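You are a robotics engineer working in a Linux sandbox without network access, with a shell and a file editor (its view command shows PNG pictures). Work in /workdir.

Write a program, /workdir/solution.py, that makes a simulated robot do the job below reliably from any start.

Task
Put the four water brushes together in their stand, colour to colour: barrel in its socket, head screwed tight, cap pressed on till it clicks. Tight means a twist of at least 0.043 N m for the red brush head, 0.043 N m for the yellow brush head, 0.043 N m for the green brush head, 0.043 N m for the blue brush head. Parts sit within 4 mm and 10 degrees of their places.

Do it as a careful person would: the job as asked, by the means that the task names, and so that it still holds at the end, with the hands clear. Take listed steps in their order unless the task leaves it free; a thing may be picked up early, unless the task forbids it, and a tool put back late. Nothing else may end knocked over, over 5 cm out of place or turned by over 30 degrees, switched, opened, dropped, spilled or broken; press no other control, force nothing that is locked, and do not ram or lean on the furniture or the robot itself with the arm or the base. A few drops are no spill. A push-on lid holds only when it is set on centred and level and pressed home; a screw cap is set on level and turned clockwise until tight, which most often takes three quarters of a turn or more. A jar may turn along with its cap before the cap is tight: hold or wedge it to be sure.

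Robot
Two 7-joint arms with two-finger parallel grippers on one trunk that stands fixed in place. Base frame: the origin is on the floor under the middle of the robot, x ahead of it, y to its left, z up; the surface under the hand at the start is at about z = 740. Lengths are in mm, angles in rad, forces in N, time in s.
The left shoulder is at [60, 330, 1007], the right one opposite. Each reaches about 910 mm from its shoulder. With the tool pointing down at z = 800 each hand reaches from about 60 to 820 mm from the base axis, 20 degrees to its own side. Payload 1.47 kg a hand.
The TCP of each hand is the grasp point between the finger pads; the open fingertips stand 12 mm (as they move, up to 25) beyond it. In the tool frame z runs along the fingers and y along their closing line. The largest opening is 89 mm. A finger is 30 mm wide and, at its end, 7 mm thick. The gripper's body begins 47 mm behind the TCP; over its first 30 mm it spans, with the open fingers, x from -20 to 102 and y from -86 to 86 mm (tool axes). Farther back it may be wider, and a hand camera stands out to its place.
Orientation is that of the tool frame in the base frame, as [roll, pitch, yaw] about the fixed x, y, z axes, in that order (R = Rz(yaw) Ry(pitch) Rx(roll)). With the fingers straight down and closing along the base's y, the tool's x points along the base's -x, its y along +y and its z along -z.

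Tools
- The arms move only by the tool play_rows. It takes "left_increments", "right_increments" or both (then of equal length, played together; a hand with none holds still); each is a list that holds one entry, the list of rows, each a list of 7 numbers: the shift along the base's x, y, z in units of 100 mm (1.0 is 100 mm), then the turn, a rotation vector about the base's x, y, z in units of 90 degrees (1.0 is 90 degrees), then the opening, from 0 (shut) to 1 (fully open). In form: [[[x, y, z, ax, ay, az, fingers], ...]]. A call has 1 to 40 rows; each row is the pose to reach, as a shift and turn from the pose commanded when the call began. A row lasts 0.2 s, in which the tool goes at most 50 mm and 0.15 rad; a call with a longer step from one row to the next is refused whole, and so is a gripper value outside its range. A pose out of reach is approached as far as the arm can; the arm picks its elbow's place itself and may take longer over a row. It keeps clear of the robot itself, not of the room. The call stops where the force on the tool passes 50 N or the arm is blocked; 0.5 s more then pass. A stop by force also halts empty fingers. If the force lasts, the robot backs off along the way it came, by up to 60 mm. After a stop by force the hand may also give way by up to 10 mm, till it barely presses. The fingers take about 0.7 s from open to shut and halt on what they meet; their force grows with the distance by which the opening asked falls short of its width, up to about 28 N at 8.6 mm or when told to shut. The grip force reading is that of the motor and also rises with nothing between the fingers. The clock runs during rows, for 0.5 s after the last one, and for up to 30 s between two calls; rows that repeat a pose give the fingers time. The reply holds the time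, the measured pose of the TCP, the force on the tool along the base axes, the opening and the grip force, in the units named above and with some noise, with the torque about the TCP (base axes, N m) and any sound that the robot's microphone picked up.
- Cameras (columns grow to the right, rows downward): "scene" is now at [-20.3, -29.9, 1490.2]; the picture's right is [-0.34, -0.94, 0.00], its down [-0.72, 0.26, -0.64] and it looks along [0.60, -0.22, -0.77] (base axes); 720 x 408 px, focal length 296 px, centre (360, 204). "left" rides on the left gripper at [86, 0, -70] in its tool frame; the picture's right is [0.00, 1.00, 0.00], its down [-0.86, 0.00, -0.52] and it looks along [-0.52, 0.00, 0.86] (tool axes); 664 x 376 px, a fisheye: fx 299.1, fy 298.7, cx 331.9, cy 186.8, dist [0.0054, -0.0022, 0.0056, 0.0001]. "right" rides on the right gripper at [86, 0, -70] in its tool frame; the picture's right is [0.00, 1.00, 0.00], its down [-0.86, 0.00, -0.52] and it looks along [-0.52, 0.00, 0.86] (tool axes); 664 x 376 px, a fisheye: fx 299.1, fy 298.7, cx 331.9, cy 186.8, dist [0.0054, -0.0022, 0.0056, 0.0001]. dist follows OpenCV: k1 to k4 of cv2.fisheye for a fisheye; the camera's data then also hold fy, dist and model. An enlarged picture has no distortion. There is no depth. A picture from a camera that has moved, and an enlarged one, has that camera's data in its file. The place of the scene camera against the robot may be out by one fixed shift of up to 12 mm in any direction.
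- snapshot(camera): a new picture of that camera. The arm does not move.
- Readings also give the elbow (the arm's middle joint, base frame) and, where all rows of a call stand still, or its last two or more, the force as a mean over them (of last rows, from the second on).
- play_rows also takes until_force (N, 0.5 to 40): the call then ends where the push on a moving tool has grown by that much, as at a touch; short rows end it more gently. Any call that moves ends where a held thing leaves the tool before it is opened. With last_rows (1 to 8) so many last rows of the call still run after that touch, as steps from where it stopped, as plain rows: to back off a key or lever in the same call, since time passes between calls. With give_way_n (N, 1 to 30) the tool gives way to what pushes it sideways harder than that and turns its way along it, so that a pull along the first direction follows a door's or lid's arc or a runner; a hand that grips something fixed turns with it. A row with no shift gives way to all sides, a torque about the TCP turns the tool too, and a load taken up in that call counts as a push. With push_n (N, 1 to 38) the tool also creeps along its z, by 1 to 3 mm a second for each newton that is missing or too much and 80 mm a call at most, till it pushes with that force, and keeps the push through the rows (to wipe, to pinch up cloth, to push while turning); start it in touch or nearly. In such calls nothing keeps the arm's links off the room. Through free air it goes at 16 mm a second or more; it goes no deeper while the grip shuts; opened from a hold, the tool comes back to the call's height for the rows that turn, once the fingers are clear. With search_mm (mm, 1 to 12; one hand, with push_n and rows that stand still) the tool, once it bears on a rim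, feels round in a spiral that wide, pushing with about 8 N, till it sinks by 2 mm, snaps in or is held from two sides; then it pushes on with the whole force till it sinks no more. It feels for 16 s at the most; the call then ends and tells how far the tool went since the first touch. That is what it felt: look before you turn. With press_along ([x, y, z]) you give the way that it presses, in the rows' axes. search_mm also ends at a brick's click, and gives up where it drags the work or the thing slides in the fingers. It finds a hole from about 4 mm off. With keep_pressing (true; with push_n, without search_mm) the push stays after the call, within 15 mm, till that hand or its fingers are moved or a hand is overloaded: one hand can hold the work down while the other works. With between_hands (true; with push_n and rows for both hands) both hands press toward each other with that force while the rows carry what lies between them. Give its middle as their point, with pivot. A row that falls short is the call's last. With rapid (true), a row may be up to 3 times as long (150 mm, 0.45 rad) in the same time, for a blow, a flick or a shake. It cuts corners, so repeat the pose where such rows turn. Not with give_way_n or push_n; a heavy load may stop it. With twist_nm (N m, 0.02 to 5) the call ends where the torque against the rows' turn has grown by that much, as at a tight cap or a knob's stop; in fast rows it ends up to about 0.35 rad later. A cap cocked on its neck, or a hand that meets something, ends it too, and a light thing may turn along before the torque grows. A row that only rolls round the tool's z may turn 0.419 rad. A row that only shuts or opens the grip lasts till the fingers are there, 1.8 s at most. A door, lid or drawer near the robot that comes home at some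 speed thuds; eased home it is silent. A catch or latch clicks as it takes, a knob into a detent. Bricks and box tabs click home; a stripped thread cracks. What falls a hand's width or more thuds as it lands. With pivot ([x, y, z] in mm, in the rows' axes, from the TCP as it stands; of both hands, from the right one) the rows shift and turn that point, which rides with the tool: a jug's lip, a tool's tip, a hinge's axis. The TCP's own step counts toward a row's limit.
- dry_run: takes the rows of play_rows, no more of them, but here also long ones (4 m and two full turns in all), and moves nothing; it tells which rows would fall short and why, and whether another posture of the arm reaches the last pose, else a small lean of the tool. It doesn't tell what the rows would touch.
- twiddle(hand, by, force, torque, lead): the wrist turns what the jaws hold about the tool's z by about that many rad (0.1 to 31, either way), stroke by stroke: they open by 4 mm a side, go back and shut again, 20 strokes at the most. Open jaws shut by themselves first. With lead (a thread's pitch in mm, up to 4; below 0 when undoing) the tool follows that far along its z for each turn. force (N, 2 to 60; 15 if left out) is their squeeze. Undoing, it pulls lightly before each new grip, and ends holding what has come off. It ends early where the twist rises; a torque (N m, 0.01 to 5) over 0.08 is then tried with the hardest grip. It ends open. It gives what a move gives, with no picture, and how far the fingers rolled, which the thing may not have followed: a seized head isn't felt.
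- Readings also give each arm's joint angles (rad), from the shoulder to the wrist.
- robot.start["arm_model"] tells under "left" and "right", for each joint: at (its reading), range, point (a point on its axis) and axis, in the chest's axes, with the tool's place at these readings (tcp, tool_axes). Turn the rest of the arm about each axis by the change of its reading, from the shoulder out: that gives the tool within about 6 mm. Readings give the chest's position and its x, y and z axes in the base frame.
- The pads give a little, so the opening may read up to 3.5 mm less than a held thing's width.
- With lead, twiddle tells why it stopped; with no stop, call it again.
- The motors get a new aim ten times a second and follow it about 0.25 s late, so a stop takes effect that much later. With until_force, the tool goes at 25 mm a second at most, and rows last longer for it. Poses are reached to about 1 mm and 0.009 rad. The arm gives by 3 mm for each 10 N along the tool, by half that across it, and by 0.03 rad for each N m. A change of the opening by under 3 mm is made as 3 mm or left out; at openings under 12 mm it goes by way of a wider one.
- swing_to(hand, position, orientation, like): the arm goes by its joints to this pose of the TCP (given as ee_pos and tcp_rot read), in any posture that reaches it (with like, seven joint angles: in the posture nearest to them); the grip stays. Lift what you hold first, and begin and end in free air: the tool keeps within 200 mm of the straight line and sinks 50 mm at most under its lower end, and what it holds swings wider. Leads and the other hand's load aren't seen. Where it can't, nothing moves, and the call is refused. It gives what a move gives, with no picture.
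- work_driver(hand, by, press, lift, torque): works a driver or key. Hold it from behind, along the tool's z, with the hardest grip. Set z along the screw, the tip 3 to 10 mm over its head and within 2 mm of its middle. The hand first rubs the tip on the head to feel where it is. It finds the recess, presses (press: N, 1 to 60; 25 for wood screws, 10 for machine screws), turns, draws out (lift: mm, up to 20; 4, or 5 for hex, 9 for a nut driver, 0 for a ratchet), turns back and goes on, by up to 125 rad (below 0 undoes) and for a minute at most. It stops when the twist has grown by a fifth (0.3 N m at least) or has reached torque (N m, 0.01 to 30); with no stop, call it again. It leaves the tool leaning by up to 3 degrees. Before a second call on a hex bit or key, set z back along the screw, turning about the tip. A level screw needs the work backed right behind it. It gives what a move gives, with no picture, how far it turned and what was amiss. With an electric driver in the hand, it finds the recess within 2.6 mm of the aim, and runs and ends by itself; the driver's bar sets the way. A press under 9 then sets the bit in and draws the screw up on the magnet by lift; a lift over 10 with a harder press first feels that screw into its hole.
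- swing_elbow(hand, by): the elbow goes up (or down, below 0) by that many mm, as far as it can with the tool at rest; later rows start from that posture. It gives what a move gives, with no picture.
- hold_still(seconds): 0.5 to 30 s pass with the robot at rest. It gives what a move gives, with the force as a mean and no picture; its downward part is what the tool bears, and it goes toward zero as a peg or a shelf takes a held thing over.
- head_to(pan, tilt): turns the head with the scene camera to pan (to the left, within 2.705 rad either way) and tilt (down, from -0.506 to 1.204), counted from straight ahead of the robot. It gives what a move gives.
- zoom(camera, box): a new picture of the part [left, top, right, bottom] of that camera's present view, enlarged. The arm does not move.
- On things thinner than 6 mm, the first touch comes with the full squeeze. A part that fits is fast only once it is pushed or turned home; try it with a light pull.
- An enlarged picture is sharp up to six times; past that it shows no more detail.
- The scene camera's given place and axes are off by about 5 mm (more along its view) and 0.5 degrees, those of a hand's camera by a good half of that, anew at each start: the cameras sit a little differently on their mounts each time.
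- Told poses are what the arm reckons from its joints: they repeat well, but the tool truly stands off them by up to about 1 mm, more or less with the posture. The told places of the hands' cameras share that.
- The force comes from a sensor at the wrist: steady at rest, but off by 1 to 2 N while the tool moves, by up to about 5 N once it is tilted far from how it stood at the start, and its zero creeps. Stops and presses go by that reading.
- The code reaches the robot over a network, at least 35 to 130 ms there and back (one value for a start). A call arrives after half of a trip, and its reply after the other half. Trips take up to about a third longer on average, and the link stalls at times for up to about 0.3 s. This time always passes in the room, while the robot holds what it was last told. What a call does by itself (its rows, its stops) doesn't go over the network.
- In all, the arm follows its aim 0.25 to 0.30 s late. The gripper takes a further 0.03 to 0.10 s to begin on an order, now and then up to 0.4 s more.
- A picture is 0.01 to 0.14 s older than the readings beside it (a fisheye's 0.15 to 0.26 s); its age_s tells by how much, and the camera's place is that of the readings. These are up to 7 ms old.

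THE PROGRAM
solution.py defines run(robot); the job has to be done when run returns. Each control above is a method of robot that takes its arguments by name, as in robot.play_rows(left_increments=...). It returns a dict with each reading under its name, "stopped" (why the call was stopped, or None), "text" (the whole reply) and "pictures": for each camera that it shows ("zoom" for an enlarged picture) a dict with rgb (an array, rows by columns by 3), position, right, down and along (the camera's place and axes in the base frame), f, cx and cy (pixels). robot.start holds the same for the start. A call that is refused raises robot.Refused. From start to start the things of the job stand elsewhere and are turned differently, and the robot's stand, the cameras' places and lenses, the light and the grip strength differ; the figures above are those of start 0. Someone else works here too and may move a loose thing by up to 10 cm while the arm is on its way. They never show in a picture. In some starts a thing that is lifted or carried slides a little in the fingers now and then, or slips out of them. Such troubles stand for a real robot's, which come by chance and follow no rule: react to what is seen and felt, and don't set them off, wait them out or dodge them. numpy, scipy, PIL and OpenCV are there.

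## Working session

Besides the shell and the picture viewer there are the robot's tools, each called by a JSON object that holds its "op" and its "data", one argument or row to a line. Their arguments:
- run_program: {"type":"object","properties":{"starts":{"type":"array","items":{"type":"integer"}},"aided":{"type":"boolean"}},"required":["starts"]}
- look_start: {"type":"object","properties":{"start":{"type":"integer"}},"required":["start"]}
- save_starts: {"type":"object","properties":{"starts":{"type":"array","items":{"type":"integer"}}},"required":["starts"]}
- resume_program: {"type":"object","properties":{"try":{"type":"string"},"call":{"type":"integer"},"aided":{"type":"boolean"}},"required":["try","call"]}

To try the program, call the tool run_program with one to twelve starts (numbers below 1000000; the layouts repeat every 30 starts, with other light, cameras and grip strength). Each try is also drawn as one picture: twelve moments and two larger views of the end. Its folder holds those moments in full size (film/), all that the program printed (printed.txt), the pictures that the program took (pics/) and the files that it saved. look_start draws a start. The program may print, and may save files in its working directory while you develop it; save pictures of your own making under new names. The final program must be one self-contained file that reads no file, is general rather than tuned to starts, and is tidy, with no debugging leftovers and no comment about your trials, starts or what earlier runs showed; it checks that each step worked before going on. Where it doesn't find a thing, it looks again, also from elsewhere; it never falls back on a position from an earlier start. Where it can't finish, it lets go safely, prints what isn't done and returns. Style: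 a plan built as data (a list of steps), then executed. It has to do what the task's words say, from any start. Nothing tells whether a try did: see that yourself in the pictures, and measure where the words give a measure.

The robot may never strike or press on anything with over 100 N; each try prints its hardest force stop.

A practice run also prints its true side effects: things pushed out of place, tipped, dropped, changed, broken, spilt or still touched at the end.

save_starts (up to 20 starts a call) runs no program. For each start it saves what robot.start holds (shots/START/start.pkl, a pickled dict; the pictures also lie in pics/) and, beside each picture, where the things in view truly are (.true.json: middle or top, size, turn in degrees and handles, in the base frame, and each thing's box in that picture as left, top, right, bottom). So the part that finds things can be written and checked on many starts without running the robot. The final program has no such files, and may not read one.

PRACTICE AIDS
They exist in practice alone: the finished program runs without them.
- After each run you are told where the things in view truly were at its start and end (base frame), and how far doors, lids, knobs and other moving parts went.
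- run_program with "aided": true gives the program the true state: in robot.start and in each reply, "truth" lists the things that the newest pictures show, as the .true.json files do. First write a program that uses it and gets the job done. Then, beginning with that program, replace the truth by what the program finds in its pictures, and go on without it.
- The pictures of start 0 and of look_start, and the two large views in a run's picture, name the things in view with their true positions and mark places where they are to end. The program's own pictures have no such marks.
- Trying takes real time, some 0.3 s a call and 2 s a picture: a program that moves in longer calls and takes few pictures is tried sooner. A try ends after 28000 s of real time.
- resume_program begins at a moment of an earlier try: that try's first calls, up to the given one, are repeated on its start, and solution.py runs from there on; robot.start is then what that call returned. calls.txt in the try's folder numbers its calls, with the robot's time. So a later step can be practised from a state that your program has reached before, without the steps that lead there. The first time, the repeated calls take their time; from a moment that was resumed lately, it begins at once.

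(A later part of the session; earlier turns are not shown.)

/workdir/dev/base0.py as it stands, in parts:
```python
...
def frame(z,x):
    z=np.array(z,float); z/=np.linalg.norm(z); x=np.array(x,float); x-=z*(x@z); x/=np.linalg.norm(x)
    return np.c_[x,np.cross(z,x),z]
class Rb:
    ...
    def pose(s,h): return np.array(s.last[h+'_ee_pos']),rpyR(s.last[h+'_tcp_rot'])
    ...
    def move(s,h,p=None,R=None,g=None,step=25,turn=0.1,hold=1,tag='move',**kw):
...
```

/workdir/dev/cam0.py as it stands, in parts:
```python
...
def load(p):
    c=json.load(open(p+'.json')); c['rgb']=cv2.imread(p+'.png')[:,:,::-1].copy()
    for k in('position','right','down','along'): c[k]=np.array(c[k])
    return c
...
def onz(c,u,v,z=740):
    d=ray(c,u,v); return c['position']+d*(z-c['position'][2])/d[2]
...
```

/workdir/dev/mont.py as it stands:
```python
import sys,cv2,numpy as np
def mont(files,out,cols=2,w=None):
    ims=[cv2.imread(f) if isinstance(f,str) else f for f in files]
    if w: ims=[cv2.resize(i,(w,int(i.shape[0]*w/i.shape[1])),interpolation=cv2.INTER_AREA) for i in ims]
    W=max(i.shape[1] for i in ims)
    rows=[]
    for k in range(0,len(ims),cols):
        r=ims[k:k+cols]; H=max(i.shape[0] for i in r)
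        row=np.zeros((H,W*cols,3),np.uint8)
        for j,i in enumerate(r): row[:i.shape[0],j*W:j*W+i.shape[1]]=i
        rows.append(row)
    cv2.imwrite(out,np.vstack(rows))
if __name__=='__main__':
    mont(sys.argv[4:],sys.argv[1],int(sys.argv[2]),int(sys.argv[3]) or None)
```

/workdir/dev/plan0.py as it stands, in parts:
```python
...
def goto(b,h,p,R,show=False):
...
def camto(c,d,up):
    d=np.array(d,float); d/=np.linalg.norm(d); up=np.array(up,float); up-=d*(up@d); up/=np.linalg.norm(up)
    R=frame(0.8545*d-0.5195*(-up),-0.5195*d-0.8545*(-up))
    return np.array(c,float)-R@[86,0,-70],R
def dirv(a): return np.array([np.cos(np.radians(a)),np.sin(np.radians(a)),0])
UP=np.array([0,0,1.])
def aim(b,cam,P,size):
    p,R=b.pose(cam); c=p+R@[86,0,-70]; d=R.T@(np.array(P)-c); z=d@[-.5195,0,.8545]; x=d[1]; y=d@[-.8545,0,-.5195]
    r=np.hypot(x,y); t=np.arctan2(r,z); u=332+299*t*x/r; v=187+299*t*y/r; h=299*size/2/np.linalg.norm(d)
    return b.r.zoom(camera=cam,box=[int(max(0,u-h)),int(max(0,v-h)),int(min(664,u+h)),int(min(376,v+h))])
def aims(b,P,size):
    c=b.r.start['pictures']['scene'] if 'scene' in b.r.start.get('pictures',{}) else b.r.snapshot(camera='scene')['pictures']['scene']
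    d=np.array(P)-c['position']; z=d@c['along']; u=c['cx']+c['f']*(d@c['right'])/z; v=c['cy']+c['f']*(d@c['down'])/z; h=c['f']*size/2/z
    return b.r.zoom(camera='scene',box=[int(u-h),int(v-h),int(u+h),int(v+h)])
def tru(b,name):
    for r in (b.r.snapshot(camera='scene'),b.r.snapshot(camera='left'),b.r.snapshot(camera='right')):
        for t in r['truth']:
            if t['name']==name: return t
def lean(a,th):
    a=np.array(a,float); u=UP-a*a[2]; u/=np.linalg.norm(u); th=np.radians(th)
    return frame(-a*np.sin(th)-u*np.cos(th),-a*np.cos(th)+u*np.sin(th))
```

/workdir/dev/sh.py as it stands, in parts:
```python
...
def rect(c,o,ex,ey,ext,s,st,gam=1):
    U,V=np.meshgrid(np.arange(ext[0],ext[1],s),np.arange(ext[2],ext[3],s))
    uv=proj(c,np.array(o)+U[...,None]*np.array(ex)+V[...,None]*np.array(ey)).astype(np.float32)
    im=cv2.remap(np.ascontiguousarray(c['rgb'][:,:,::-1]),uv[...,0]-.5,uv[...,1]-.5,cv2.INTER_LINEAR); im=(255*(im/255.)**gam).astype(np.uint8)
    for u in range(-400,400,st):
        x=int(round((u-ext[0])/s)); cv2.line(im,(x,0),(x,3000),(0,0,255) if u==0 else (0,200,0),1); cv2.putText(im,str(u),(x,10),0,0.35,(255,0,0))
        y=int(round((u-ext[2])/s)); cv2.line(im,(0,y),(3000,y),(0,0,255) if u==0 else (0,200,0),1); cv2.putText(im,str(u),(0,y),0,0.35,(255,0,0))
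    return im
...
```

{"op": "resume_program", "data": {
  "try": "runs/016_start0",
  "call": 107,
  "aided": true
}}

```text
start 0: the program ran to its end; ended at 272 s after 29 calls; force stops 0; side effects: none; picture: runs/017_start0/film.png
truly, at the start (base frame, mm): brush stand middle [492.0, -121.0, 760.0], turned -99.0 degrees; red brush barrel middle [547.0, -413.0, 764.0], turned -90.0 degrees; yellow brush barrel middle [547.0, -310.0, 764.0], turned -90.0 degrees; green brush barrel middle [547.0, -465.0, 764.0], turned -90.0 degrees; blue brush barrel middle [547.0, -361.0, 764.0], turned -90.0 degrees; red brush head middle [625.0, -221.0, 748.0], turned -123.0 degrees; red brush cap middle [746.0, -410.0, 747.0], turned -62.0 degrees; yellow brush head middle [600.0, -109.0, 746.0], turned 69.0 degrees; yellow brush cap middle [635.0, -485.0, 748.0], turned -19.0 degrees; green brush head middle [719.0, -94.0, 754.0], turned 15.0 degrees; green brush cap middle [705.0, -178.0, 756.0], turned 131.0 degrees; blue brush head middle [417.0, -426.0, 748.0], turned 97.0 degrees; blue brush cap middle [750.0, -255.0, 748.0], turned -14.0 degrees; barrel board middle [545.0, -387.0, 748.0], turned -90.0 degrees; stamp frame middle [555.0, 223.0, 774.0], turned -90.0 degrees
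truly, at the end (base frame, mm): brush stand middle [492.0, -122.0, 760.0], turned -99.0 degrees; red brush barrel middle [547.0, -413.0, 764.0], turned -90.0 degrees; yellow brush barrel middle [503.0, -95.0, 799.0], turned -103.0 degrees; green brush barrel middle [547.0, -465.0, 764.0], turned -90.0 degrees; blue brush barrel middle [547.0, -361.0, 764.0], turned -90.0 degrees; red brush head middle [625.0, -221.0, 748.0], turned -123.0 degrees; red brush cap middle [746.0, -410.0, 747.0], turned -62.0 degrees; yellow brush head middle [503.0, -95.0, 868.0], turned 151.0 degrees; yellow brush cap middle [635.0, -485.0, 748.0], turned -19.0 degrees; green brush head middle [719.0, -94.0, 754.0], turned 15.0 degrees; green brush cap middle [705.0, -178.0, 756.0], turned 131.0 degrees; blue brush head middle [417.0, -426.0, 748.0], turned 97.0 degrees; blue brush cap middle [750.0, -255.0, 748.0], turned -14.0 degrees; peg board middle [685.0, -248.0, 749.0], turned -90.0 degrees; barrel board middle [545.0, -387.0, 748.0], turned -90.0 degrees; stamp frame middle [555.0, 223.0, 774.0], turned -90.0 degrees
an, tilt: [-0.351, 0.873]
fingers rolled: 0.017
strokes: 2
stopped: the twist at the wrist rose to the torque asked for
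{'name': 'yellow brush head', 'centre': [503.0, -95.0, 868.0], 'size': [17.0, 17.0, 49.0], 'yaw': 151.0, 'tilt': 0, 'foot_top_z': [843.0, 892.0]}
tw 0.17 left t 256.3 [502.5, -95.5, 872.3] [-3.14, -0.005, -2.078] F [0.0, 0.1, -0.1] T [-0.03, 0.01, 0.0] w 25.9 0.1 q [0.435, 0.613, 0.429, 1.522, -0.272, 1.065, -1.154] stop the twist at the wrist rose to the torque asked for {'fingers rolled': 0.035, 'strokes': 2}

left_gripper_force: 0.1
left_joint angles: [0.435, 0.613, 0.429, 1.522, -0.272, 1.065, -1.154]
left_elbow: [239.1, 223.0, 1218.9]
right_ee_pos: [503.1, -192.9, 906.6]
right_tcp_rot: [3.138, 0.925, -1.571]
right_contact_force: [0.4, 0.5, -0.4]
right_mean force: [0.36, 0.55, -0.35]
right_torque: [-0.03, 0.04, 0.04]
right_gripper_width: 88.8
right_gripper_force: 0.2
right_joint angles: [-0.963, 0.234, 0.932, 2.248, 0.901, 1.031, 0.935]
right_elbow: [150.9, -387.0, 1284.8]
chest position: [0.0, -0.1, 1006.8]
chest axes: [[1.0, 0.0, 0.0], [0.0, 1.0, 0.0], [0.0, 0.0, 1.0]]
head pan, tilt: [-0.351, 0.873]
fingers rolled: 0.035
strokes: 2
stopped: the twist at the wrist rose to the torque asked for
{'name': 'yellow brush head', 'centre': [503.0, -95.0, 868.0], 'size': [17.0, 17.0, 49.0], 'yaw': 151.0, 'tilt': 0, 'foot_top_z': [843.0, 892.0]}
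tw 0.25 left t 272.0 [502.8, -94.8, 873.2] [3.142, -0.006, -2.603] F [-0.3, 0.1, -0.1] T [-0.03, -0.05, 0.0] w 26.4 0.1 q [0.365, 0.637, 0.525, 1.513, -0.339, 1.084, -1.639] stop the twist at the wrist rose to the torque asked for {'fingers rolled': 0.803, 'strokes': 2}

left_gripper_force: 0.1
left_joint angles: [0.365, 0.637, 0.525, 1.513, -0.339, 1.084, -1.639]
left_elbow: [247.0, 229.9, 1215.9]
right_ee_pos: [503.1, -192.9, 906.6]
right_tcp_rot: [3.138, 0.925, -1.571]
right_contact_force: [0.5, 0.6, -0.5]
right_mean force: [0.42, 0.61, -0.49]
right_torque: [-0.03, 0.04, 0.04]
right_gripper_width: 88.8
right_gripper_force: 0.1
right_joint angles: [-0.963, 0.234, 0.932, 2.248, 0.901, 1.031, 0.935]
right_elbow: [150.9, -387.0, 1284.8]
chest position: [0.0, -0.1, 1006.8]
chest axes: [[1.0, 0.0, 0.0], [0.0, 1.0, 0.0], [0.0, 0.0, 1.0]]
head pan, tilt: [-0.351, 0.873]
fingers rolled: 0.803
strokes: 2
stopped: the twist at the wrist rose to the torque asked for
{'name': 'yellow brush head', 'centre': [503.0, -95.0, 868.0], 'size': [17.0, 17.0, 49.0], 'yaw': 151.0, 'tilt': 0, 'foot_top_z': [843.0, 892.0]}
```

```bash
cd /workdir; grep -E "^tw|yellow brush head|sound|heard|crack" runs/017_start0/printed.txt | cut -c1-420; sed -n 1,40p runs/017_start0/printed.txt | cut -c1-200
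```

```text
tw 0.06 left t 198.9 [502.9, -95.9, 872.8] [3.142, -0.004, -1.33] F [0.0, 0.1, -0.5] T [-0.01, 0.0, 0.0] w 25.9 0.1 q [0.543, 0.592, 0.288, 1.522, -0.182, 1.052, -0.457] stop the twist at the wrist rose to the torque asked for {'fingers rolled': 0.035, 'strokes': 2}
{'name': 'yellow brush head', 'centre': [503.0, -95.0, 868.0], 'size': [17.0, 17.0, 49.0], 'yaw': 151.0, 'tilt': 0, 'foot_top_z': [843.0, 892.0]}
tw 0.07 left t 210.2 [503.0, -95.8, 872.7] [-3.141, -0.004, -1.435] F [-0.1, -0.1, -0.1] T [0.0, -0.01, 0.0] w 25.9 0.1 q [0.527, 0.593, 0.307, 1.522, -0.194, 1.054, -0.553] stop the twist at the wrist rose to the torque asked for {'fingers rolled': 0.017, 'strokes': 2}
{'name': 'yellow brush head', 'centre': [503.0, -95.0, 868.0], 'size': [17.0, 17.0, 49.0], 'yaw': 151.0, 'tilt': 0, 'foot_top_z': [843.0, 892.0]}
tw 0.08 left t 222.0 [502.7, -95.9, 872.7] [-3.142, -0.002, -1.618] F [0.0, 0.2, -0.1] T [-0.03, 0.0, 0.0] w 26.4 0.1 q [0.503, 0.599, 0.342, 1.522, -0.216, 1.056, -0.723] stop the twist at the wrist rose to the torque asked for {'fingers rolled': 0.14, 'strokes': 2}
{'name': 'yellow brush head', 'centre': [503.0, -95.0, 868.0], 'size': [17.0, 17.0, 49.0], 'yaw': 151.0, 'tilt': 0, 'foot_top_z': [843.0, 892.0]}
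tw 0.10 left t 233.4 [502.5, -96.0, 872.7] [3.142, -0.003, -1.763] F [0.1, -0.1, -0.2] T [0.0, 0.0, 0.01] w 25.6 0.1 q [0.482, 0.604, 0.368, 1.522, -0.234, 1.059, -0.859] stop the twist at the wrist rose to the torque asked for {'fingers rolled': 0.017, 'strokes': 2}
{'name': 'yellow brush head', 'centre': [503.0, -95.0, 868.0], 'size': [17.0, 17.0, 49.0], 'yaw': 151.0, 'tilt': 0, 'foot_top_z': [843.0, 892.0]}
tw 0.13 left t 244.9 [502.5, -95.9, 872.3] [3.141, -0.004, -1.913] F [-0.2, 0.1, -0.2] T [-0.02, -0.03, 0.0] w 25.9 0.1 q [0.459, 0.607, 0.398, 1.522, -0.251, 1.061, -0.998] stop the twist at the wrist rose to the torque asked for {'fingers rolled': 0.017, 'strokes': 2}
{'name': 'yellow brush head', 'centre': [503.0, -95.0, 868.0], 'size': [17.0, 17.0, 49.0], 'yaw': 151.0, 'tilt': 0, 'foot_top_z': [843.0, 892.0]}
tw 0.17 left t 256.3 [502.5, -95.5, 872.3] [-3.14, -0.005, -2.078] F [0.0, 0.1, -0.1] T [-0.03, 0.01, 0.0] w 25.9 0.1 q [0.435, 0.613, 0.429, 1.522, -0.272, 1.065, -1.154] stop the twist at the wrist rose to the torque asked for {'fingers rolled': 0.035, 'strokes': 2}
{'name': 'yellow brush head', 'centre': [503.0, -95.0, 868.0], 'size': [17.0, 17.0, 49.0], 'yaw': 151.0, 'tilt': 0, 'foot_top_z': [843.0, 892.0]}
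tw 0.25 left t 272.0 [502.8, -94.8, 873.2] [3.142, -0.006, -2.603] F [-0.3, 0.1, -0.1] T [-0.03, -0.05, 0.0] w 26.4 0.1 q [0.365, 0.637, 0.525, 1.513, -0.339, 1.084, -1.639] stop the twist at the wrist rose to the torque asked for {'fingers rolled': 0.803, 'strokes': 2}
{'name': 'yellow brush head', 'centre': [503.0, -95.0, 868.0], 'size': [17.0, 17.0, 49.0], 'yaw': 151.0, 'tilt': 0, 'foot_top_z': [843.0, 892.0]}
tw 0.06 left t 198.9 [502.9, -95.9, 872.8] [3.142, -0.004, -1.33] F [0.0, 0.1, -0.5] T [-0.01, 0.0, 0.0] w 25.9 0.1 q [0.543, 0.592, 0.288, 1.522, -0.182, 1.052, -0.457] stop the twist at the wrist ro

left_gripper_force: 0.1
left_joint angles: [0.543, 0.592, 0.288, 1.522, -0.182, 1.052, -0.457]
left_elbow: [227.8, 211.0, 1222.1]
right_ee_pos: [503.1, -192.9, 906.6]
right_tcp_rot: [3.138, 0.925, -1.571]
right_contact_force: [0.3, 0.5, -0.2]
right_mean force: [0.25, 0.47, -0.16]
right_torque: [-0.04, 0.03, 0.02]
right_gripper_width: 88.8
right_gripper_force: 0.0
right_joint angles: [-0.963, 0.234, 0.932, 2.248, 0.901, 1.031, 0.935]
right_elbow: [150.9, -387.0, 1284.8]
chest position: [0.0, -0.1, 1006.8]
chest axes: [[1.0, 0.0, 0.0], [0.0, 1.0, 0.0], [0.0, 0.0, 1.0]]
head pan, tilt: [-0.351, 0.873]
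fingers rolled: 0.035
strokes: 2
stopped: the twist at the wrist rose to the torque asked for
{'name': 'yellow brush head', 'centre': [503.0, -95.0, 868.0], 'size': [17.0, 17.0, 49.0], 'yaw': 151.0, 'tilt': 0, 'foot_top_z': [843.0, 892.0]}
tw 0.07 left t 210.2 [503.0, -95.8, 872.7] [-3.141, -0.004, -1.435] F [-0.1, -0.1, -0.1] T [0.0, -0.01, 0.0] w 25.9 0.1 q [0.527, 0.593, 0.307, 1.522, -0.194, 1.054, -0.553] stop the twist at the wris

left_gripper_force: 0.1
left_joint angles: [0.527, 0.593, 0.307, 1.522, -0.194, 1.054, -0.553]
left_elbow: [229.9, 212.8, 1222.1]
right_ee_pos: [503.1, -192.9, 906.6]
right_tcp_rot: [3.138, 0.925, -1.571]
right_contact_force: [0.3, 0.4, -0.1]
right_mean force: [0.29, 0.41, -0.13]
right_torque: [-0.05, 0.03, 0.03]
right_gripper_width: 88.8
right_gripper_force: 0.0
right_joint angles: [-0.963, 0.234, 0.932, 2.248, 0.901, 1.031, 0.935]
right_elbow: [150.9, -387.0, 1284.8]
chest position: [0.0, -0.1, 1006.8]
chest axes: [[1.0, 0.0, 0.0], [0.0, 1.0, 0.0], [0.0, 0.0, 1.0]]
head pan, tilt: [-0.351, 0.873]
fingers rolled: 0.017
strokes: 2
```

```bash
cd /workdir; cat >> dev/plan0.py <<'E'
def resume(robot):
    b=Rb.__new__(Rb); b.r=robot; b.log=[]; b.last=robot.hold_still(seconds=0.5); b.g={h:b.last[h+'_gripper_width']/88.8 for h in('left','right')}; b.cmd={h:b.pose(h) for h in('left','right')}
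    return b
E
cat dev/base0.py dev/kin0.py dev/plan0.py > solution.py; cat >> solution.py <<'E'
def run(robot):
    b=resume(robot); S=np.array([503,-95,851.])
    h='left'; p,R=b.pose(h); b.move(h,p+UP*100); b.move(h,[450,120,1000])
    h='right'; p,R=b.pose(h); b.move(h,p+[0,-60,80])
    C=np.array([635,-485,748.])
    p,R=camto(C+[-40,60,190],[40,-60,-190],[1,0,0]); goto(b,h,p,R); aim(b,h,C,90); robot.snapshot(camera=h)
    p,R=camto(C+[0,130,130],[0,-130,-130],[0,-1,0]); goto(b,h,p,R); aim(b,h,C,90); robot.snapshot(camera=h)
E
```

```text
(no output)
```

{"op": "resume_program", "data": {
  "try": "runs/016_start0",
  "call": 107,
  "aided": true
}}

```text
start 0: the program ran to its end; ended at 197 s after 9 calls; force stops 0; side effects: none; picture: runs/018_start0/film.png
truly, at the start (base frame, mm): brush stand middle [492.0, -121.0, 760.0], turned -99.0 degrees; red brush barrel middle [547.0, -413.0, 764.0], turned -90.0 degrees; yellow brush barrel middle [547.0, -310.0, 764.0], turned -90.0 degrees; green brush barrel middle [547.0, -465.0, 764.0], turned -90.0 degrees; blue brush barrel middle [547.0, -361.0, 764.0], turned -90.0 degrees; red brush head middle [625.0, -221.0, 748.0], turned -123.0 degrees; red brush cap middle [746.0, -410.0, 747.0], turned -62.0 degrees; yellow brush head middle [600.0, -109.0, 746.0], turned 69.0 degrees; yellow brush cap middle [635.0, -485.0, 748.0], turned -19.0 degrees; green brush head middle [719.0, -94.0, 754.0], turned 15.0 degrees; green brush cap middle [705.0, -178.0, 756.0], turned 131.0 degrees; blue brush head middle [417.0, -426.0, 748.0], turned 97.0 degrees; blue brush cap middle [750.0, -255.0, 748.0], turned -14.0 degrees; barrel board middle [545.0, -387.0, 748.0], turned -90.0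 degrees; stamp frame middle [555.0, 223.0, 774.0], turned -90.0 degrees
truly, at the end (base frame, mm): brush stand middle [492.0, -122.0, 760.0], turned -99.0 degrees; red brush barrel middle [547.0, -413.0, 764.0], turned -90.0 degrees; yellow brush barrel middle [503.0, -95.0, 799.0], turned -103.0 degrees; green brush barrel middle [547.0, -465.0, 764.0], turned -90.0 degrees; blue brush barrel middle [547.0, -361.0, 764.0], turned -90.0 degrees; red brush head middle [625.0, -221.0, 748.0], turned -123.0 degrees; red brush cap middle [746.0, -410.0, 747.0], turned -62.0 degrees; yellow brush head middle [503.0, -95.0, 868.0], turned 151.0 degrees; yellow brush cap middle [635.0, -485.0, 748.0], turned -19.0 degrees; green brush head middle [719.0, -94.0, 754.0], turned 15.0 degrees; green brush cap middle [705.0, -178.0, 756.0], turned 131.0 degrees; blue brush head middle [417.0, -426.0, 748.0], turned 97.0 degrees; blue brush cap middle [750.0, -255.0, 748.0], turned -14.0 degrees; barrel board middle [545.0, -387.0, 748.0], turned -90.0 degrees; peg board middle [685.0, -248.0, 749.0], turned -90.0 degrees; stamp frame middle [555.0, 223.0, 774.0], turned -90.0 degrees
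move left t 189.6 [503.1, -96.1, 973.1] [3.14, -0.005, -1.232] F [-0.1, 0.1, -0.2] T [-0.02, 0.0, -0.01] w 25.9 0.0 q [0.557, 0.518, 0.288, 1.342, -0.141, 1.299, -0.386] stop None {}
move left t 192.2 [449.5, 120.5, 999.7] [3.138, -0.005, -1.232] F [0.0, 0.0, -0.1] T [0.0, -0.01, 0.0] w 25.9 0.0 q [0.293, -0.113, 0.19, 2.07, 0.03, 1.183, -0.763] stop None {}
move right t 193.9 [503.2, -253.6, 986.5] [3.136, 0.925, -1.574] F [0.1, 0.1, -0.2] T [-0.01, 0.01, 0.01] w 88.8 0.0 q [-1.08, 0.066, 0.857, 2.124, 0.869, 1.358, 0.984] stop None {}
try [-0.6   0.39  0.51  2.52  0.5  -0.6  -0.86] 60.0 61.0 40.0 11.0
swing right t 196.9 [578.8, -457.7, 832.8] [2.736, -0.702, 0.268] F [0.2, 0.4, 0.0] T [-0.04, 0.05, -0.05] w 88.8 0.0 q [-0.564, 0.386, 0.471, 2.524, 0.48, -0.592, -0.831] stop None {}
try [ 0.25  1.02  0.04  1.45 -1.23  1.57  2.51] -78.0 -0.0 170.0 112.0
try [ 0.04  1.06  0.35  1.44 -1.44  1.75  2.54] -73.0 -0.0 191.0 107.0
try [ 0.64  1.1  -0.5   1.48 -0.83  1.3   2.37] -101.0 -0.0 159.0 135.0
```

```bash
cd /workdir; ls runs/018_start0/pics | tail; python3 dev/mont.py /tmp/m.png 2 664 $(ls runs/018_start0/pics/*zoom.png | tail -2 | head -1) $(ls runs/018_start0/pics/*right.png | tail -1)
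```

```text
133_left.json
133_left.png
140_zoom.json
140_zoom.png
141_right.json
141_right.png
142_zoom.json
142_zoom.png
143_right.json
143_right.png
```

View /tmp/m.png

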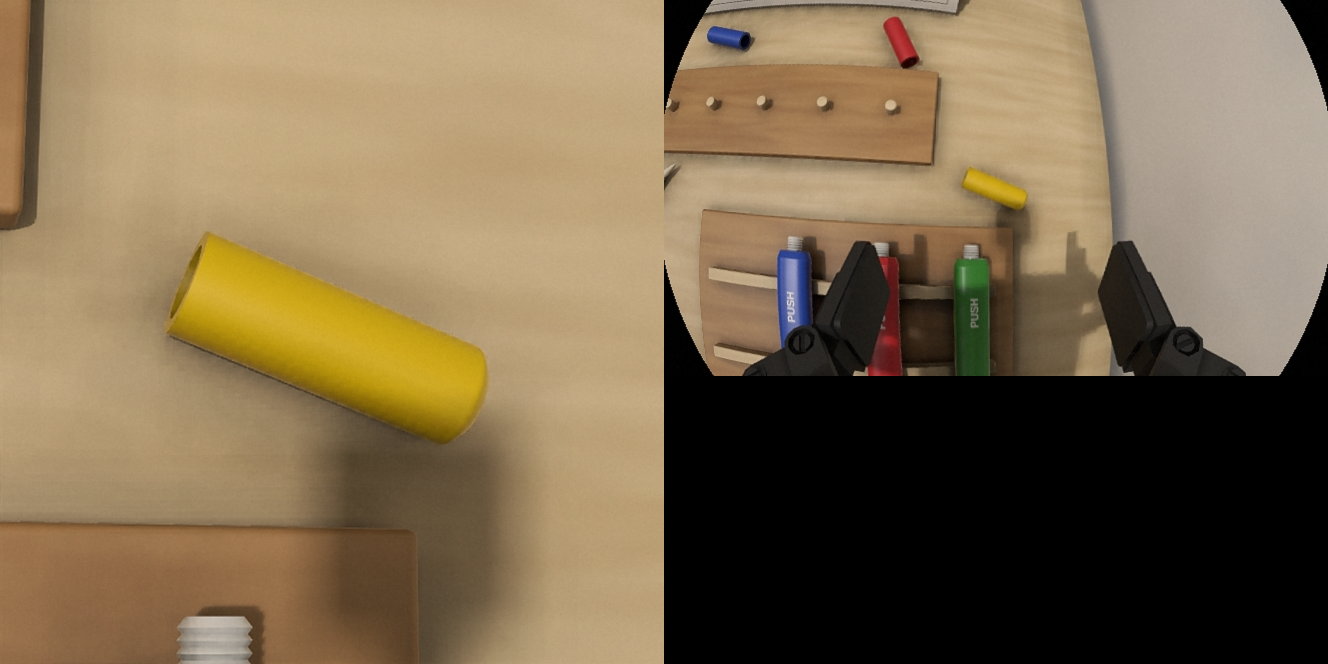

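```bash
cd /workdir; cat > /tmp/a.py <<'E'
exec(open('/workdir/dev/sh.py').read())
c=load('runs/018_start0/pics/142_zoom'); print({k:v for k,v in c.items() if k!='rgb'})
A=onz(c,187,281,747.6); B=onz(c,474,403,747.6); print(A,B,np.linalg.norm(B-A),np.degrees(np.arctan2(*(B-A)[1::-1])))
a=(B-A)/np.linalg.norm(B-A)
cv2.imwrite('/tmp/r.png',rect(c,A,a,np.cross(a,UP),(-6,50,-12,12),0.05,2))
E
python3 /tmp/a.py
```

```text
{'position': array([ 595.7, -424.2,  937.6]), 'right': array([-0.001, -0.954,  0.301]), 'down': array([-0.98 , -0.059, -0.191]), 'along': array([ 0.2  , -0.295, -0.934]), 'f': 1443.0, 'cx': 331.2, 'cy': 338.3, 'age_s': 0.202}
[ 643.152 -463.322  747.6  ] [ 628.157 -505.707  747.6  ] 44.95899641867018 -109.4824913345862
```

View /tmp/r.png

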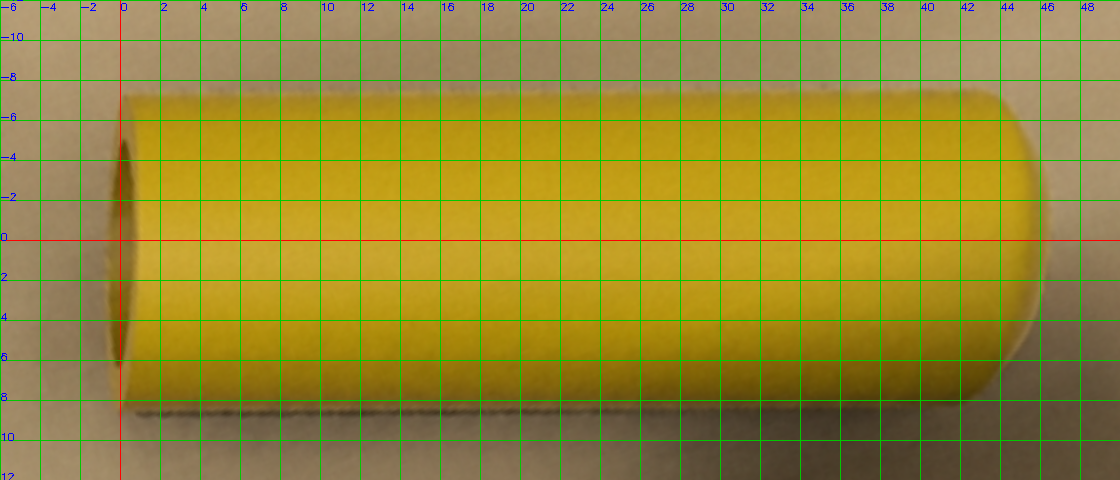

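```bash
cd /workdir; cat dev/base0.py dev/kin0.py dev/plan0.py > solution.py; cat >> solution.py <<'E'
def run(robot):
    b=resume(robot); S=np.array([503,-95,860.]); h='right'
    A=np.array([642.9,-463.4,747.7]); a=dirv(-109.5)
    R=lean(a,0); s=24; p=A+a*s+UP*(25-5.5)
    goto(b,h,p+UP*60,R); b.move(h,g=32,hold=3); b.move(h,p,R,step=10,until_force=6); b.move(h,g=0,hold=4); b.move(h,p+UP*200); robot.snapshot(camera=h)
    loc=R.T@(A-p); al=R.T@a
    Rp=frame(dirv(-9+0),-UP); pp=S-Rp@loc
    print(Rp@al)
    goto(b,h,pp+UP*50,Rp); b.move(h,pp+UP*36,Rp); aim(b,h,S+UP*35,60); aims(b,S,130)
    c=S+[0,130,30]; pl,Rl=camto(c,S+UP*15-c,UP); goto(b,'left',pl,Rl); aim(b,'left',S+UP*20,90); robot.snapshot(camera='left')
    b.move(h,pp+UP*10,Rp,step=4,until_force=3); aim(b,'left',S+UP*20,90); b.move(h,pp,Rp,step=1,until_force=3); aim(b,'left',S+UP*20,90); print(tru(b,'yellow brush cap'))
E
```

```text
(no output)
```

{"op": "resume_program", "data": {
  "try": "runs/018_start0",
  "call": 115,
  "aided": true
}}

```text
start 0: the program crashed; ended at 214 s after 13 calls; force stops 0; side effects: none; picture: runs/019_start0/film.png
truly, at the start (base frame, mm): brush stand middle [492.0, -121.0, 760.0], turned -99.0 degrees; red brush barrel middle [547.0, -413.0, 764.0], turned -90.0 degrees; yellow brush barrel middle [547.0, -310.0, 764.0], turned -90.0 degrees; green brush barrel middle [547.0, -465.0, 764.0], turned -90.0 degrees; blue brush barrel middle [547.0, -361.0, 764.0], turned -90.0 degrees; red brush head middle [625.0, -221.0, 748.0], turned -123.0 degrees; red brush cap middle [746.0, -410.0, 747.0], turned -62.0 degrees; yellow brush head middle [600.0, -109.0, 746.0], turned 69.0 degrees; yellow brush cap middle [635.0, -485.0, 748.0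], turned -19.0 degrees; green brush head middle [719.0, -94.0, 754.0], turned 15.0 degrees; green brush cap middle [705.0, -178.0, 756.0], turned 131.0 degrees; blue brush head middle [417.0, -426.0, 748.0], turned 97.0 degrees; blue brush cap middle [750.0, -255.0, 748.0], turned -14.0 degrees; barrel board middle [545.0, -387.0, 748.0], turned -90.0 degrees; stamp frame middle [555.0, 223.0, 774.0], turned -90.0 degrees
truly, at the end (base frame, mm): brush stand middle [492.0, -122.0, 760.0], turned -99.0 degrees; red brush barrel middle [547.0, -413.0, 764.0], turned -90.0 degrees; yellow brush barrel middle [503.0, -95.0, 799.0], turned -103.0 degrees; green brush barrel middle [547.0, -465.0, 764.0], turned -90.0 degrees; blue brush barrel middle [547.0, -361.0, 764.0], turned -90.0 degrees; red brush head middle [625.0, -221.0, 748.0], turned -123.0 degrees; red brush cap middle [746.0, -410.0, 747.0], turned -62.0 degrees; yellow brush head middle [503.0, -95.0, 868.0], turned 151.0 degrees; yellow brush cap middle [637.0, -486.0, 747.0], turned -20.0 degrees; green brush head middle [719.0, -94.0, 754.0], turned 15.0 degrees; green brush cap middle [705.0, -178.0, 756.0], turned 131.0 degrees; blue brush head middle [417.0, -426.0, 748.0], turned 97.0 degrees; blue brush cap middle [750.0, -255.0, 748.0], turned -14.0 degrees; stamp frame middle [555.0, 223.0, 774.0], turned -90.0 degrees; peg board middle [685.0, -248.0, 749.0], turned -90.0 degrees; thumb nut middle [680.0, 202.0, 756.0], turned 90.0 degrees
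ded pose now lies on the row's line, as far along as the tool got"}
move right t 208.2 [636.4, -487.6, 778.9] [3.133, 0.0, 1.227] F [0.0, 0.5, 6.5] T [-0.14, 0.06, 0.0] w 0.0 21.6 q [-0.033, 0.675, -0.276, 1.681, 0.236, 0.812, -1.641] stop None {}
move right t 209.3 [635.0, -486.4, 828.2] [-3.141, 0.0, 1.227] F [0.2, 0.4, -0.4] T [-0.06, 0.04, 0.0] w 0.0 22.8 q [-0.026, 0.59, -0.288, 1.662, 0.201, 0.918, -1.62] stop stopped in row 3 (right hand): the held thing left the tool; the commanded pose is now the measured one {'stopped in row 3 (right hand)': 'the held thing left the tool; the commanded pose is now the measured one'}
[4.20781473e-18 2.65670966e-17 1.00000000e+00]
try [ 1.07  0.16 -0.12  2.57 -1.99  1.38 -0.37] 41.0 142.0 68.0 16.0
solution.py:88: UserWarning: Gimbal lock detected. Setting third angle to zero since it is not possible to uniquely determine all angles.
  try: return b.swing(h,p,R,Q[i])
swing right t 212.8 [483.1, -92.2, 933.8] [-1.47, 1.571, -1.629] F [0.7, 0.4, 0.6] T [0.01, 0.14, -0.09] w 0.0 23.4 q [1.049, 0.159, -0.091, 2.574, -1.986, 1.384, -0.365] stop None {}
move right t 213.8 [484.1, -91.9, 920.1] [-1.442, 1.571, -1.602] F [0.5, 0.0, 0.6] T [0.01, 0.13, -0.02] w 0.0 22.7 q [1.045, 0.208, -0.086, 2.562, -1.988, 1.398, -0.33] stop None {}
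try [ 0.8   1.13 -0.5   1.89  2.45  2.23 -2.64] -52.0 -52.0 146.0 0.0
try [ 0.89  1.18 -0.58  1.9   2.56  2.28 -2.57] -52.0 -52.0 150.0 0.0
try [ 0.73  1.1  -0.43  1.88  2.36  2.18 -2.69] -52.0 -52.0 142.0 0.0
Traceback (most recent call last):
  File "solution.py", line 123, in run
    c=S+[0,130,30]; pl,Rl=camto(c,S+UP*15-c,UP); goto(b,'left',pl,Rl); aim(b,'left',S+UP*20,90); robot.snapshot(camera='left')
                                                                       ~~~^^^^^^^^^^^^^^^^^^^^^
  File "solution.py", line 99, in aim
    return b.r.zoom(camera=cam,box=[int(max(0,u-h)),int(max(0,v-h)),int(min(664,u+h)),int(min(376,v+h))])
           ~~~~~~~~^^^^^^^^^^^^^^^^^^^^^^^^^^^^^^^^^^^^^^^^^^^^^^^^^^^^^^^^^^^^^^^^^^^^^^^^^^^^^^^^^^^^^^
Refused: -100 is not a number from 0 to 376
```

```bash
cd /workdir; cat runs/019_start0/printed.txt | cut -c1-520 | head -8; cat runs/019_start0/calls.txt | tail -15
```

```text
try [-0.02  0.59 -0.29  1.66  0.2   0.92 -1.62] 41.0 41.0 44.0 34.0
swing right t 200.9 [634.6, -486.5, 827.0] [3.14, -0.002, 1.229] F [0.7, 0.4, 0.2] T [-0.05, 0.1, 0.0] w 88.8 0.1 q [-0.01, 0.592, -0.307, 1.667, 0.216, 0.915, -1.63] stop None {}
move right t 202.7 [634.8, -485.9, 827.1] [3.14, -0.002, 1.227] F [0.4, 0.2, 0.0] T [-0.03, 0.07, 0.0] w 31.7 0.1 q [-0.01, 0.592, -0.307, 1.665, 0.215, 0.915, -1.627] stop None {}
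move right t 206.0 [634.5, -486.9, 774.2] [-3.141, 0.0, 1.227] F [0.3, 0.3, 0.6] T [-0.03, 0.07, 0.0] w 31.7 0.2 q [-0.035, 0.682, -0.274, 1.682, 0.237, 0.808, -1.642] stop stopped in row 7 (right hand): the force on the tool changed by as much as was asked; the commanded pose now lies on the row's line, as far along as the tool got {'stopped in row 7 (right hand)': "the force on the tool changed by as much as was asked; the commanded pose now lies on the row's line, as far along as the tool got"}
move right t 208.2 [636.4, -487.6, 778.9] [3.133, 0.0, 1.227] F [0.0, 0.5, 6.5] T [-0.14, 0.06, 0.0] w 0.0 21.6 q [-0.033, 0.675, -0.276, 1.681, 0.236, 0.812, -1.641] stop None {}
move right t 209.3 [635.0, -486.4, 828.2] [-3.141, 0.0, 1.227] F [0.2, 0.4, -0.4] T [-0.06, 0.04, 0.0] w 0.0 22.8 q [-0.026, 0.59, -0.288, 1.662, 0.201, 0.918, -1.62] stop stopped in row 3 (right hand): the held thing left the tool; the commanded pose is now the measured one {'stopped in row 3 (right hand)': 'the held thing left the tool; the commanded pose is now the measured one'}
[4.20781473e-18 2.65670966e-17 1.00000000e+00]
try [ 1.07  0.16 -0.12  2.57 -1.99  1.38 -0.37] 41.0 142.0 68.0 16.0
113 197.0 s zoom
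114 197.1 s snapshot
115 197.2 s zoom
116 198.4 s hold_still
117 200.9 s swing_to
118 202.7 s play_rows
119 206.0 s play_rows
120 208.2 s play_rows
121 209.3 s play_rows
122 209.4 s snapshot
123 212.8 s swing_to
124 213.8 s play_rows
125 213.9 s zoom
126 214.0 s snapshot
127 214.1 s zoom
```

```bash
cd /workdir; cat dev/base0.py dev/kin0.py dev/plan0.py > solution.py; cat >> solution.py <<'E'
def run(robot):
    b=resume(robot); S=np.array([503,-95,860.]); h='right'
    A=np.array([642.9,-463.4,747.7]); a=dirv(-109.5)
    R=lean(a,0); s=22; p=A+a*s+UP*(25-5.5)
    goto(b,h,p+UP*60,R); b.move(h,g=22,hold=3); b.move(h,p,R,step=10,until_force=6); b.move(h,g=0,hold=4); b.move(h,p+UP*200); robot.snapshot(camera=h)
    loc=R.T@(A-p); al=R.T@a
    Rp=frame(dirv(-9+0),-UP); pp=S-Rp@loc
    goto(b,h,pp+UP*50,Rp); b.move(h,pp+UP*36,Rp); aim(b,h,S+UP*35,60); aims(b,S,130)
    c=S+[20,150,30]; pl,Rl=camto(c,S+UP*15-c,-UP); goto(b,'left',pl,Rl); aim(b,'left',S+UP*20,90); robot.snapshot(camera='left')
    b.move(h,pp+UP*10,Rp,step=4,until_force=3); aim(b,'left',S+UP*20,90); b.move(h,pp,Rp,step=1,until_force=3); aim(b,'left',S+UP*20,90); print(tru(b,'yellow brush cap'))
E
```

```text
(no output)
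```

{"op": "resume_program", "data": {
  "try": "runs/018_start0",
  "call": 115,
  "aided": true
}}

```text
start 0: the program crashed; ended at 216 s after 16 calls; force stops 0; side effects: yellow cap is still touched; picture: runs/020_start0/film.png
truly, at the start (base frame, mm): brush stand middle [492.0, -121.0, 760.0], turned -99.0 degrees; red brush barrel middle [547.0, -413.0, 764.0], turned -90.0 degrees; yellow brush barrel middle [547.0, -310.0, 764.0], turned -90.0 degrees; green brush barrel middle [547.0, -465.0, 764.0], turned -90.0 degrees; blue brush barrel middle [547.0, -361.0, 764.0], turned -90.0 degrees; red brush head middle [625.0, -221.0, 748.0], turned -123.0 degrees; red brush cap middle [746.0, -410.0, 747.0], turned -62.0 degrees; yellow brush head middle [600.0, -109.0, 746.0], turned 69.0 degrees; yellow brush cap middle [635.0, -485.0, 748.0], turned -19.0 degrees; green brush head middle [719.0, -94.0, 754.0], turned 15.0 degrees; green brush cap middle [705.0, -178.0, 756.0], turned 131.0 degrees; blue brush head middle [417.0, -426.0, 748.0], turned 97.0 degrees; blue brush cap middle [750.0, -255.0, 748.0], turned -14.0 degrees; barrel board middle [545.0, -387.0, 748.0], turned -90.0 degrees; stamp frame middle [555.0, 223.0, 774.0], turned -90.0 degrees
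truly, at the end (base frame, mm): brush stand middle [492.0, -122.0, 760.0], turned -99.0 degrees; red brush barrel middle [547.0, -413.0, 764.0], turned -90.0 degrees; yellow brush barrel middle [503.0, -95.0, 799.0], turned -103.0 degrees; green brush barrel middle [547.0, -465.0, 764.0], turned -90.0 degrees; blue brush barrel middle [547.0, -361.0, 764.0], turned -90.0 degrees; red brush head middle [625.0, -221.0, 748.0], turned -123.0 degrees; red brush cap middle [746.0, -410.0, 747.0], turned -62.0 degrees; yellow brush head middle [503.0, -95.0, 868.0], turned 151.0 degrees; yellow brush cap middle [502.0, -95.0, 919.0], turned 137.0 degrees; green brush head middle [719.0, -94.0, 754.0], turned 15.0 degrees; green brush cap middle [705.0, -178.0, 756.0], turned 131.0 degrees; blue brush head middle [417.0, -426.0, 748.0], turned 97.0 degrees; blue brush cap middle [750.0, -255.0, 748.0], turned -14.0 degrees; stamp frame middle [555.0, 223.0, 774.0], turned -90.0 degrees; peg board middle [685.0, -248.0, 749.0], turned -90.0 degrees; thumb nut middle [680.0, 202.0, 756.0], turned 90.0 degrees
 stop None {}
move right t 206.0 [635.3, -484.1, 767.1] [3.138, 0.0, 1.23] F [0.7, 0.2, 0.2] T [-0.04, 0.11, 0.0] w 21.6 0.0 q [-0.031, 0.693, -0.271, 1.688, 0.243, 0.791, -1.644] stop None {}
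move right t 208.2 [635.3, -484.1, 767.0] [3.138, 0.0, 1.23] F [0.7, 0.2, 0.2] T [-0.04, 0.1, 0.0] w 14.7 27.7 q [-0.031, 0.693, -0.271, 1.689, 0.243, 0.791, -1.644] stop None {}
move right t 210.9 [635.6, -484.4, 967.3] [3.138, 0.0, 1.23] F [0.5, 0.2, -0.2] T [-0.04, 0.08, 0.0] w 14.7 28.1 q [-0.028, 0.447, -0.3, 1.468, 0.134, 1.244, -1.574] stop None {}
try [ 1.28  0.17 -0.33  2.57 -1.97  1.35 -0.35] 39.0 140.0 57.0 15.0
solution.py:88: UserWarning: Gimbal lock detected. Setting third angle to zero since it is not possible to uniquely determine all angles.
  try: return b.swing(h,p,R,Q[i])
swing right t 214.3 [483.4, -91.8, 931.8] [-1.03, 1.565, -1.185] F [0.5, 0.2, 0.8] T [0.02, 0.17, -0.05] w 14.7 28.2 q [1.23, 0.173, -0.272, 2.571, -1.979, 1.361, -0.354] stop None {}
move right t 215.4 [483.1, -91.7, 917.6] [-1.038, 1.567, -1.196] F [0.3, 0.0, 0.5] T [0.01, 0.13, -0.02] w 14.7 28.3 q [1.227, 0.225, -0.265, 2.56, -1.974, 1.368, -0.314] stop None {}
try [0.31 0.34 0.17 1.97 1.18 0.9  1.08] 157.0 157.0 27.0 0.0
refused it found no way there; nothing moved
try [-0.02  0.38  0.54  1.98  1.06  0.79  1.13] 157.0 157.0 23.0 0.0
refused it found no way there; nothing moved
try [-0.25  0.45  0.81  2.    0.92  0.7   1.2 ] 157.0 157.0 27.0 1.0
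refused it found no way there; nothing moved
Traceback (most recent call last):
  File "solution.py", line 122, in run
    c=S+[20,150,30]; pl,Rl=camto(c,S+UP*15-c,-UP); goto(b,'left',pl,Rl); aim(b,'left',S+UP*20,90); robot.snapshot(camera='left')
                                                                         ~~~^^^^^^^^^^^^^^^^^^^^^
  File "solution.py", line 99, in aim
    return b.r.zoom(camera=cam,box=[int(max(0,u-h)),int(max(0,v-h)),int(min(664,u+h)),int(min(376,v+h))])
           ~~~~~~~~^^^^^^^^^^^^^^^^^^^^^^^^^^^^^^^^^^^^^^^^^^^^^^^^^^^^^^^^^^^^^^^^^^^^^^^^^^^^^^^^^^^^^^
Refused: -100 is not a number from 0 to 376
```

```bash
cd /workdir; cat runs/020_start0/calls.txt | tail -12; ls runs/020_start0/pics | tail -8; python3 dev/mont.py /tmp/m.png 3 500 $(ls runs/020_start0/pics/*right.png | tail -1) $(ls runs/020_start0/pics/*zoom.png | tail -2)
```

```text
116 198.4 s hold_still
117 200.9 s swing_to
118 202.7 s play_rows
119 206.0 s play_rows
120 208.2 s play_rows
121 210.9 s play_rows
122 211.0 s snapshot
123 214.3 s swing_to
124 215.4 s play_rows
125 215.5 s zoom
126 215.6 s snapshot
127 215.7 s zoom
152_right.json
152_right.png
155_zoom.json
155_zoom.png
156_scene.json
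156_scene.png
157_zoom.json
157_zoom.png
```

View /tmp/m.png

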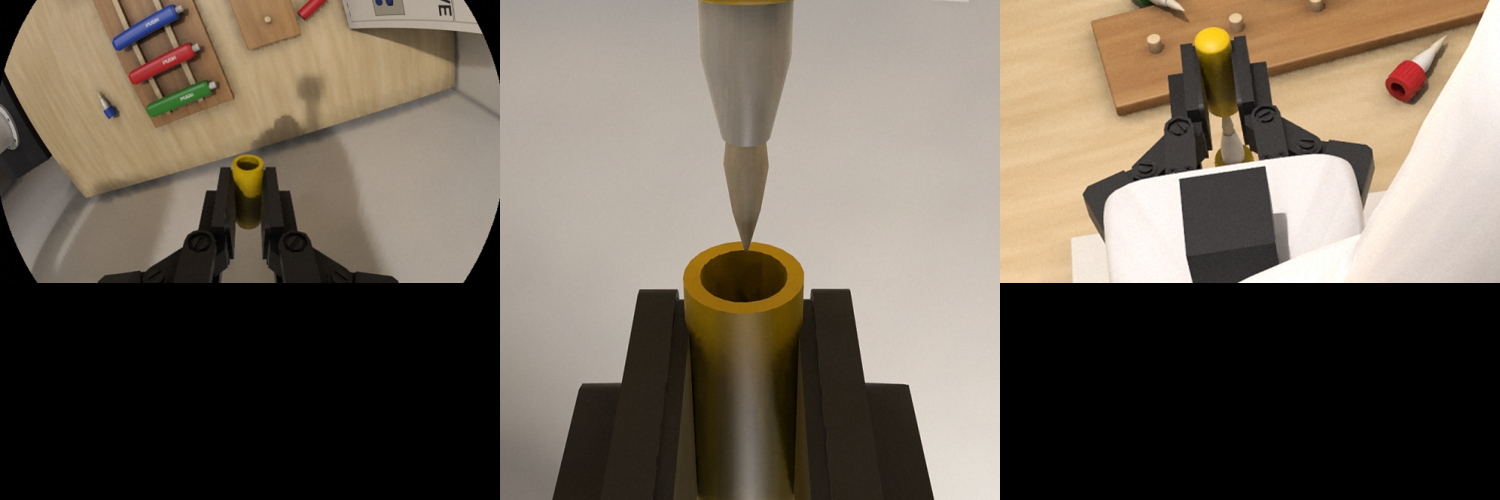

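```bash
cd /workdir; cat dev/base0.py dev/kin0.py dev/plan0.py > solution.py; cat >> solution.py <<'E'
def run(robot):
    b=resume(robot); S=np.array([503,-95,860.]); h='right'; b.g[h]=0
    p0,Rp=b.pose(h); pp=p0-UP*36
    c=S+[20,270,40]; pl,Rl=camto(c,S+UP*15-c,-UP); goto(b,'left',pl,Rl); aim(b,'left',S+UP*20,90); robot.snapshot(camera='left')
    b.move(h,pp+UP*10,Rp,step=4,until_force=3); aim(b,'left',S+UP*20,90); b.move(h,pp,Rp,step=1,until_force=3); aim(b,'left',S+UP*20,90); print(tru(b,'yellow brush cap'))
    b.move(h,g=30,hold=4); aim(b,'left',S+UP*20,90); print(tru(b,'yellow brush cap'))
    p,R=b.pose(h); b.move(h,p-R[:,2]*50+UP*10); b.move(h,p-R[:,2]*50+UP*80,g=0)
    R=frame(-UP,dirv(-99)); p=S+UP*(44+25+15); goto(b,h,p+UP*10,R); b.move(h,p,R); aim(b,'left',S+UP*30,90)
    b.move(h,p-UP*20,R,step=1,until_force=3); aim(b,'left',S+UP*30,90)
    for i in range(12):
        p,R=b.cmd[h]; r=b.move(h,p-UP*1,R,hold=2); 
        if r[h+'_contact_force'][2]>33: break
    aim(b,'left',S+UP*30,90);print(tru(b,'yellow brush cap'))
    p,R=b.pose(h); b.move(h,p+UP*40); aim(b,'left',S+UP*30,90);print(tru(b,'yellow brush cap'))
    aim(b,'left',S-UP*40,90); aims(b,S-UP*40,130)
E
```

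```text
(no output)
```

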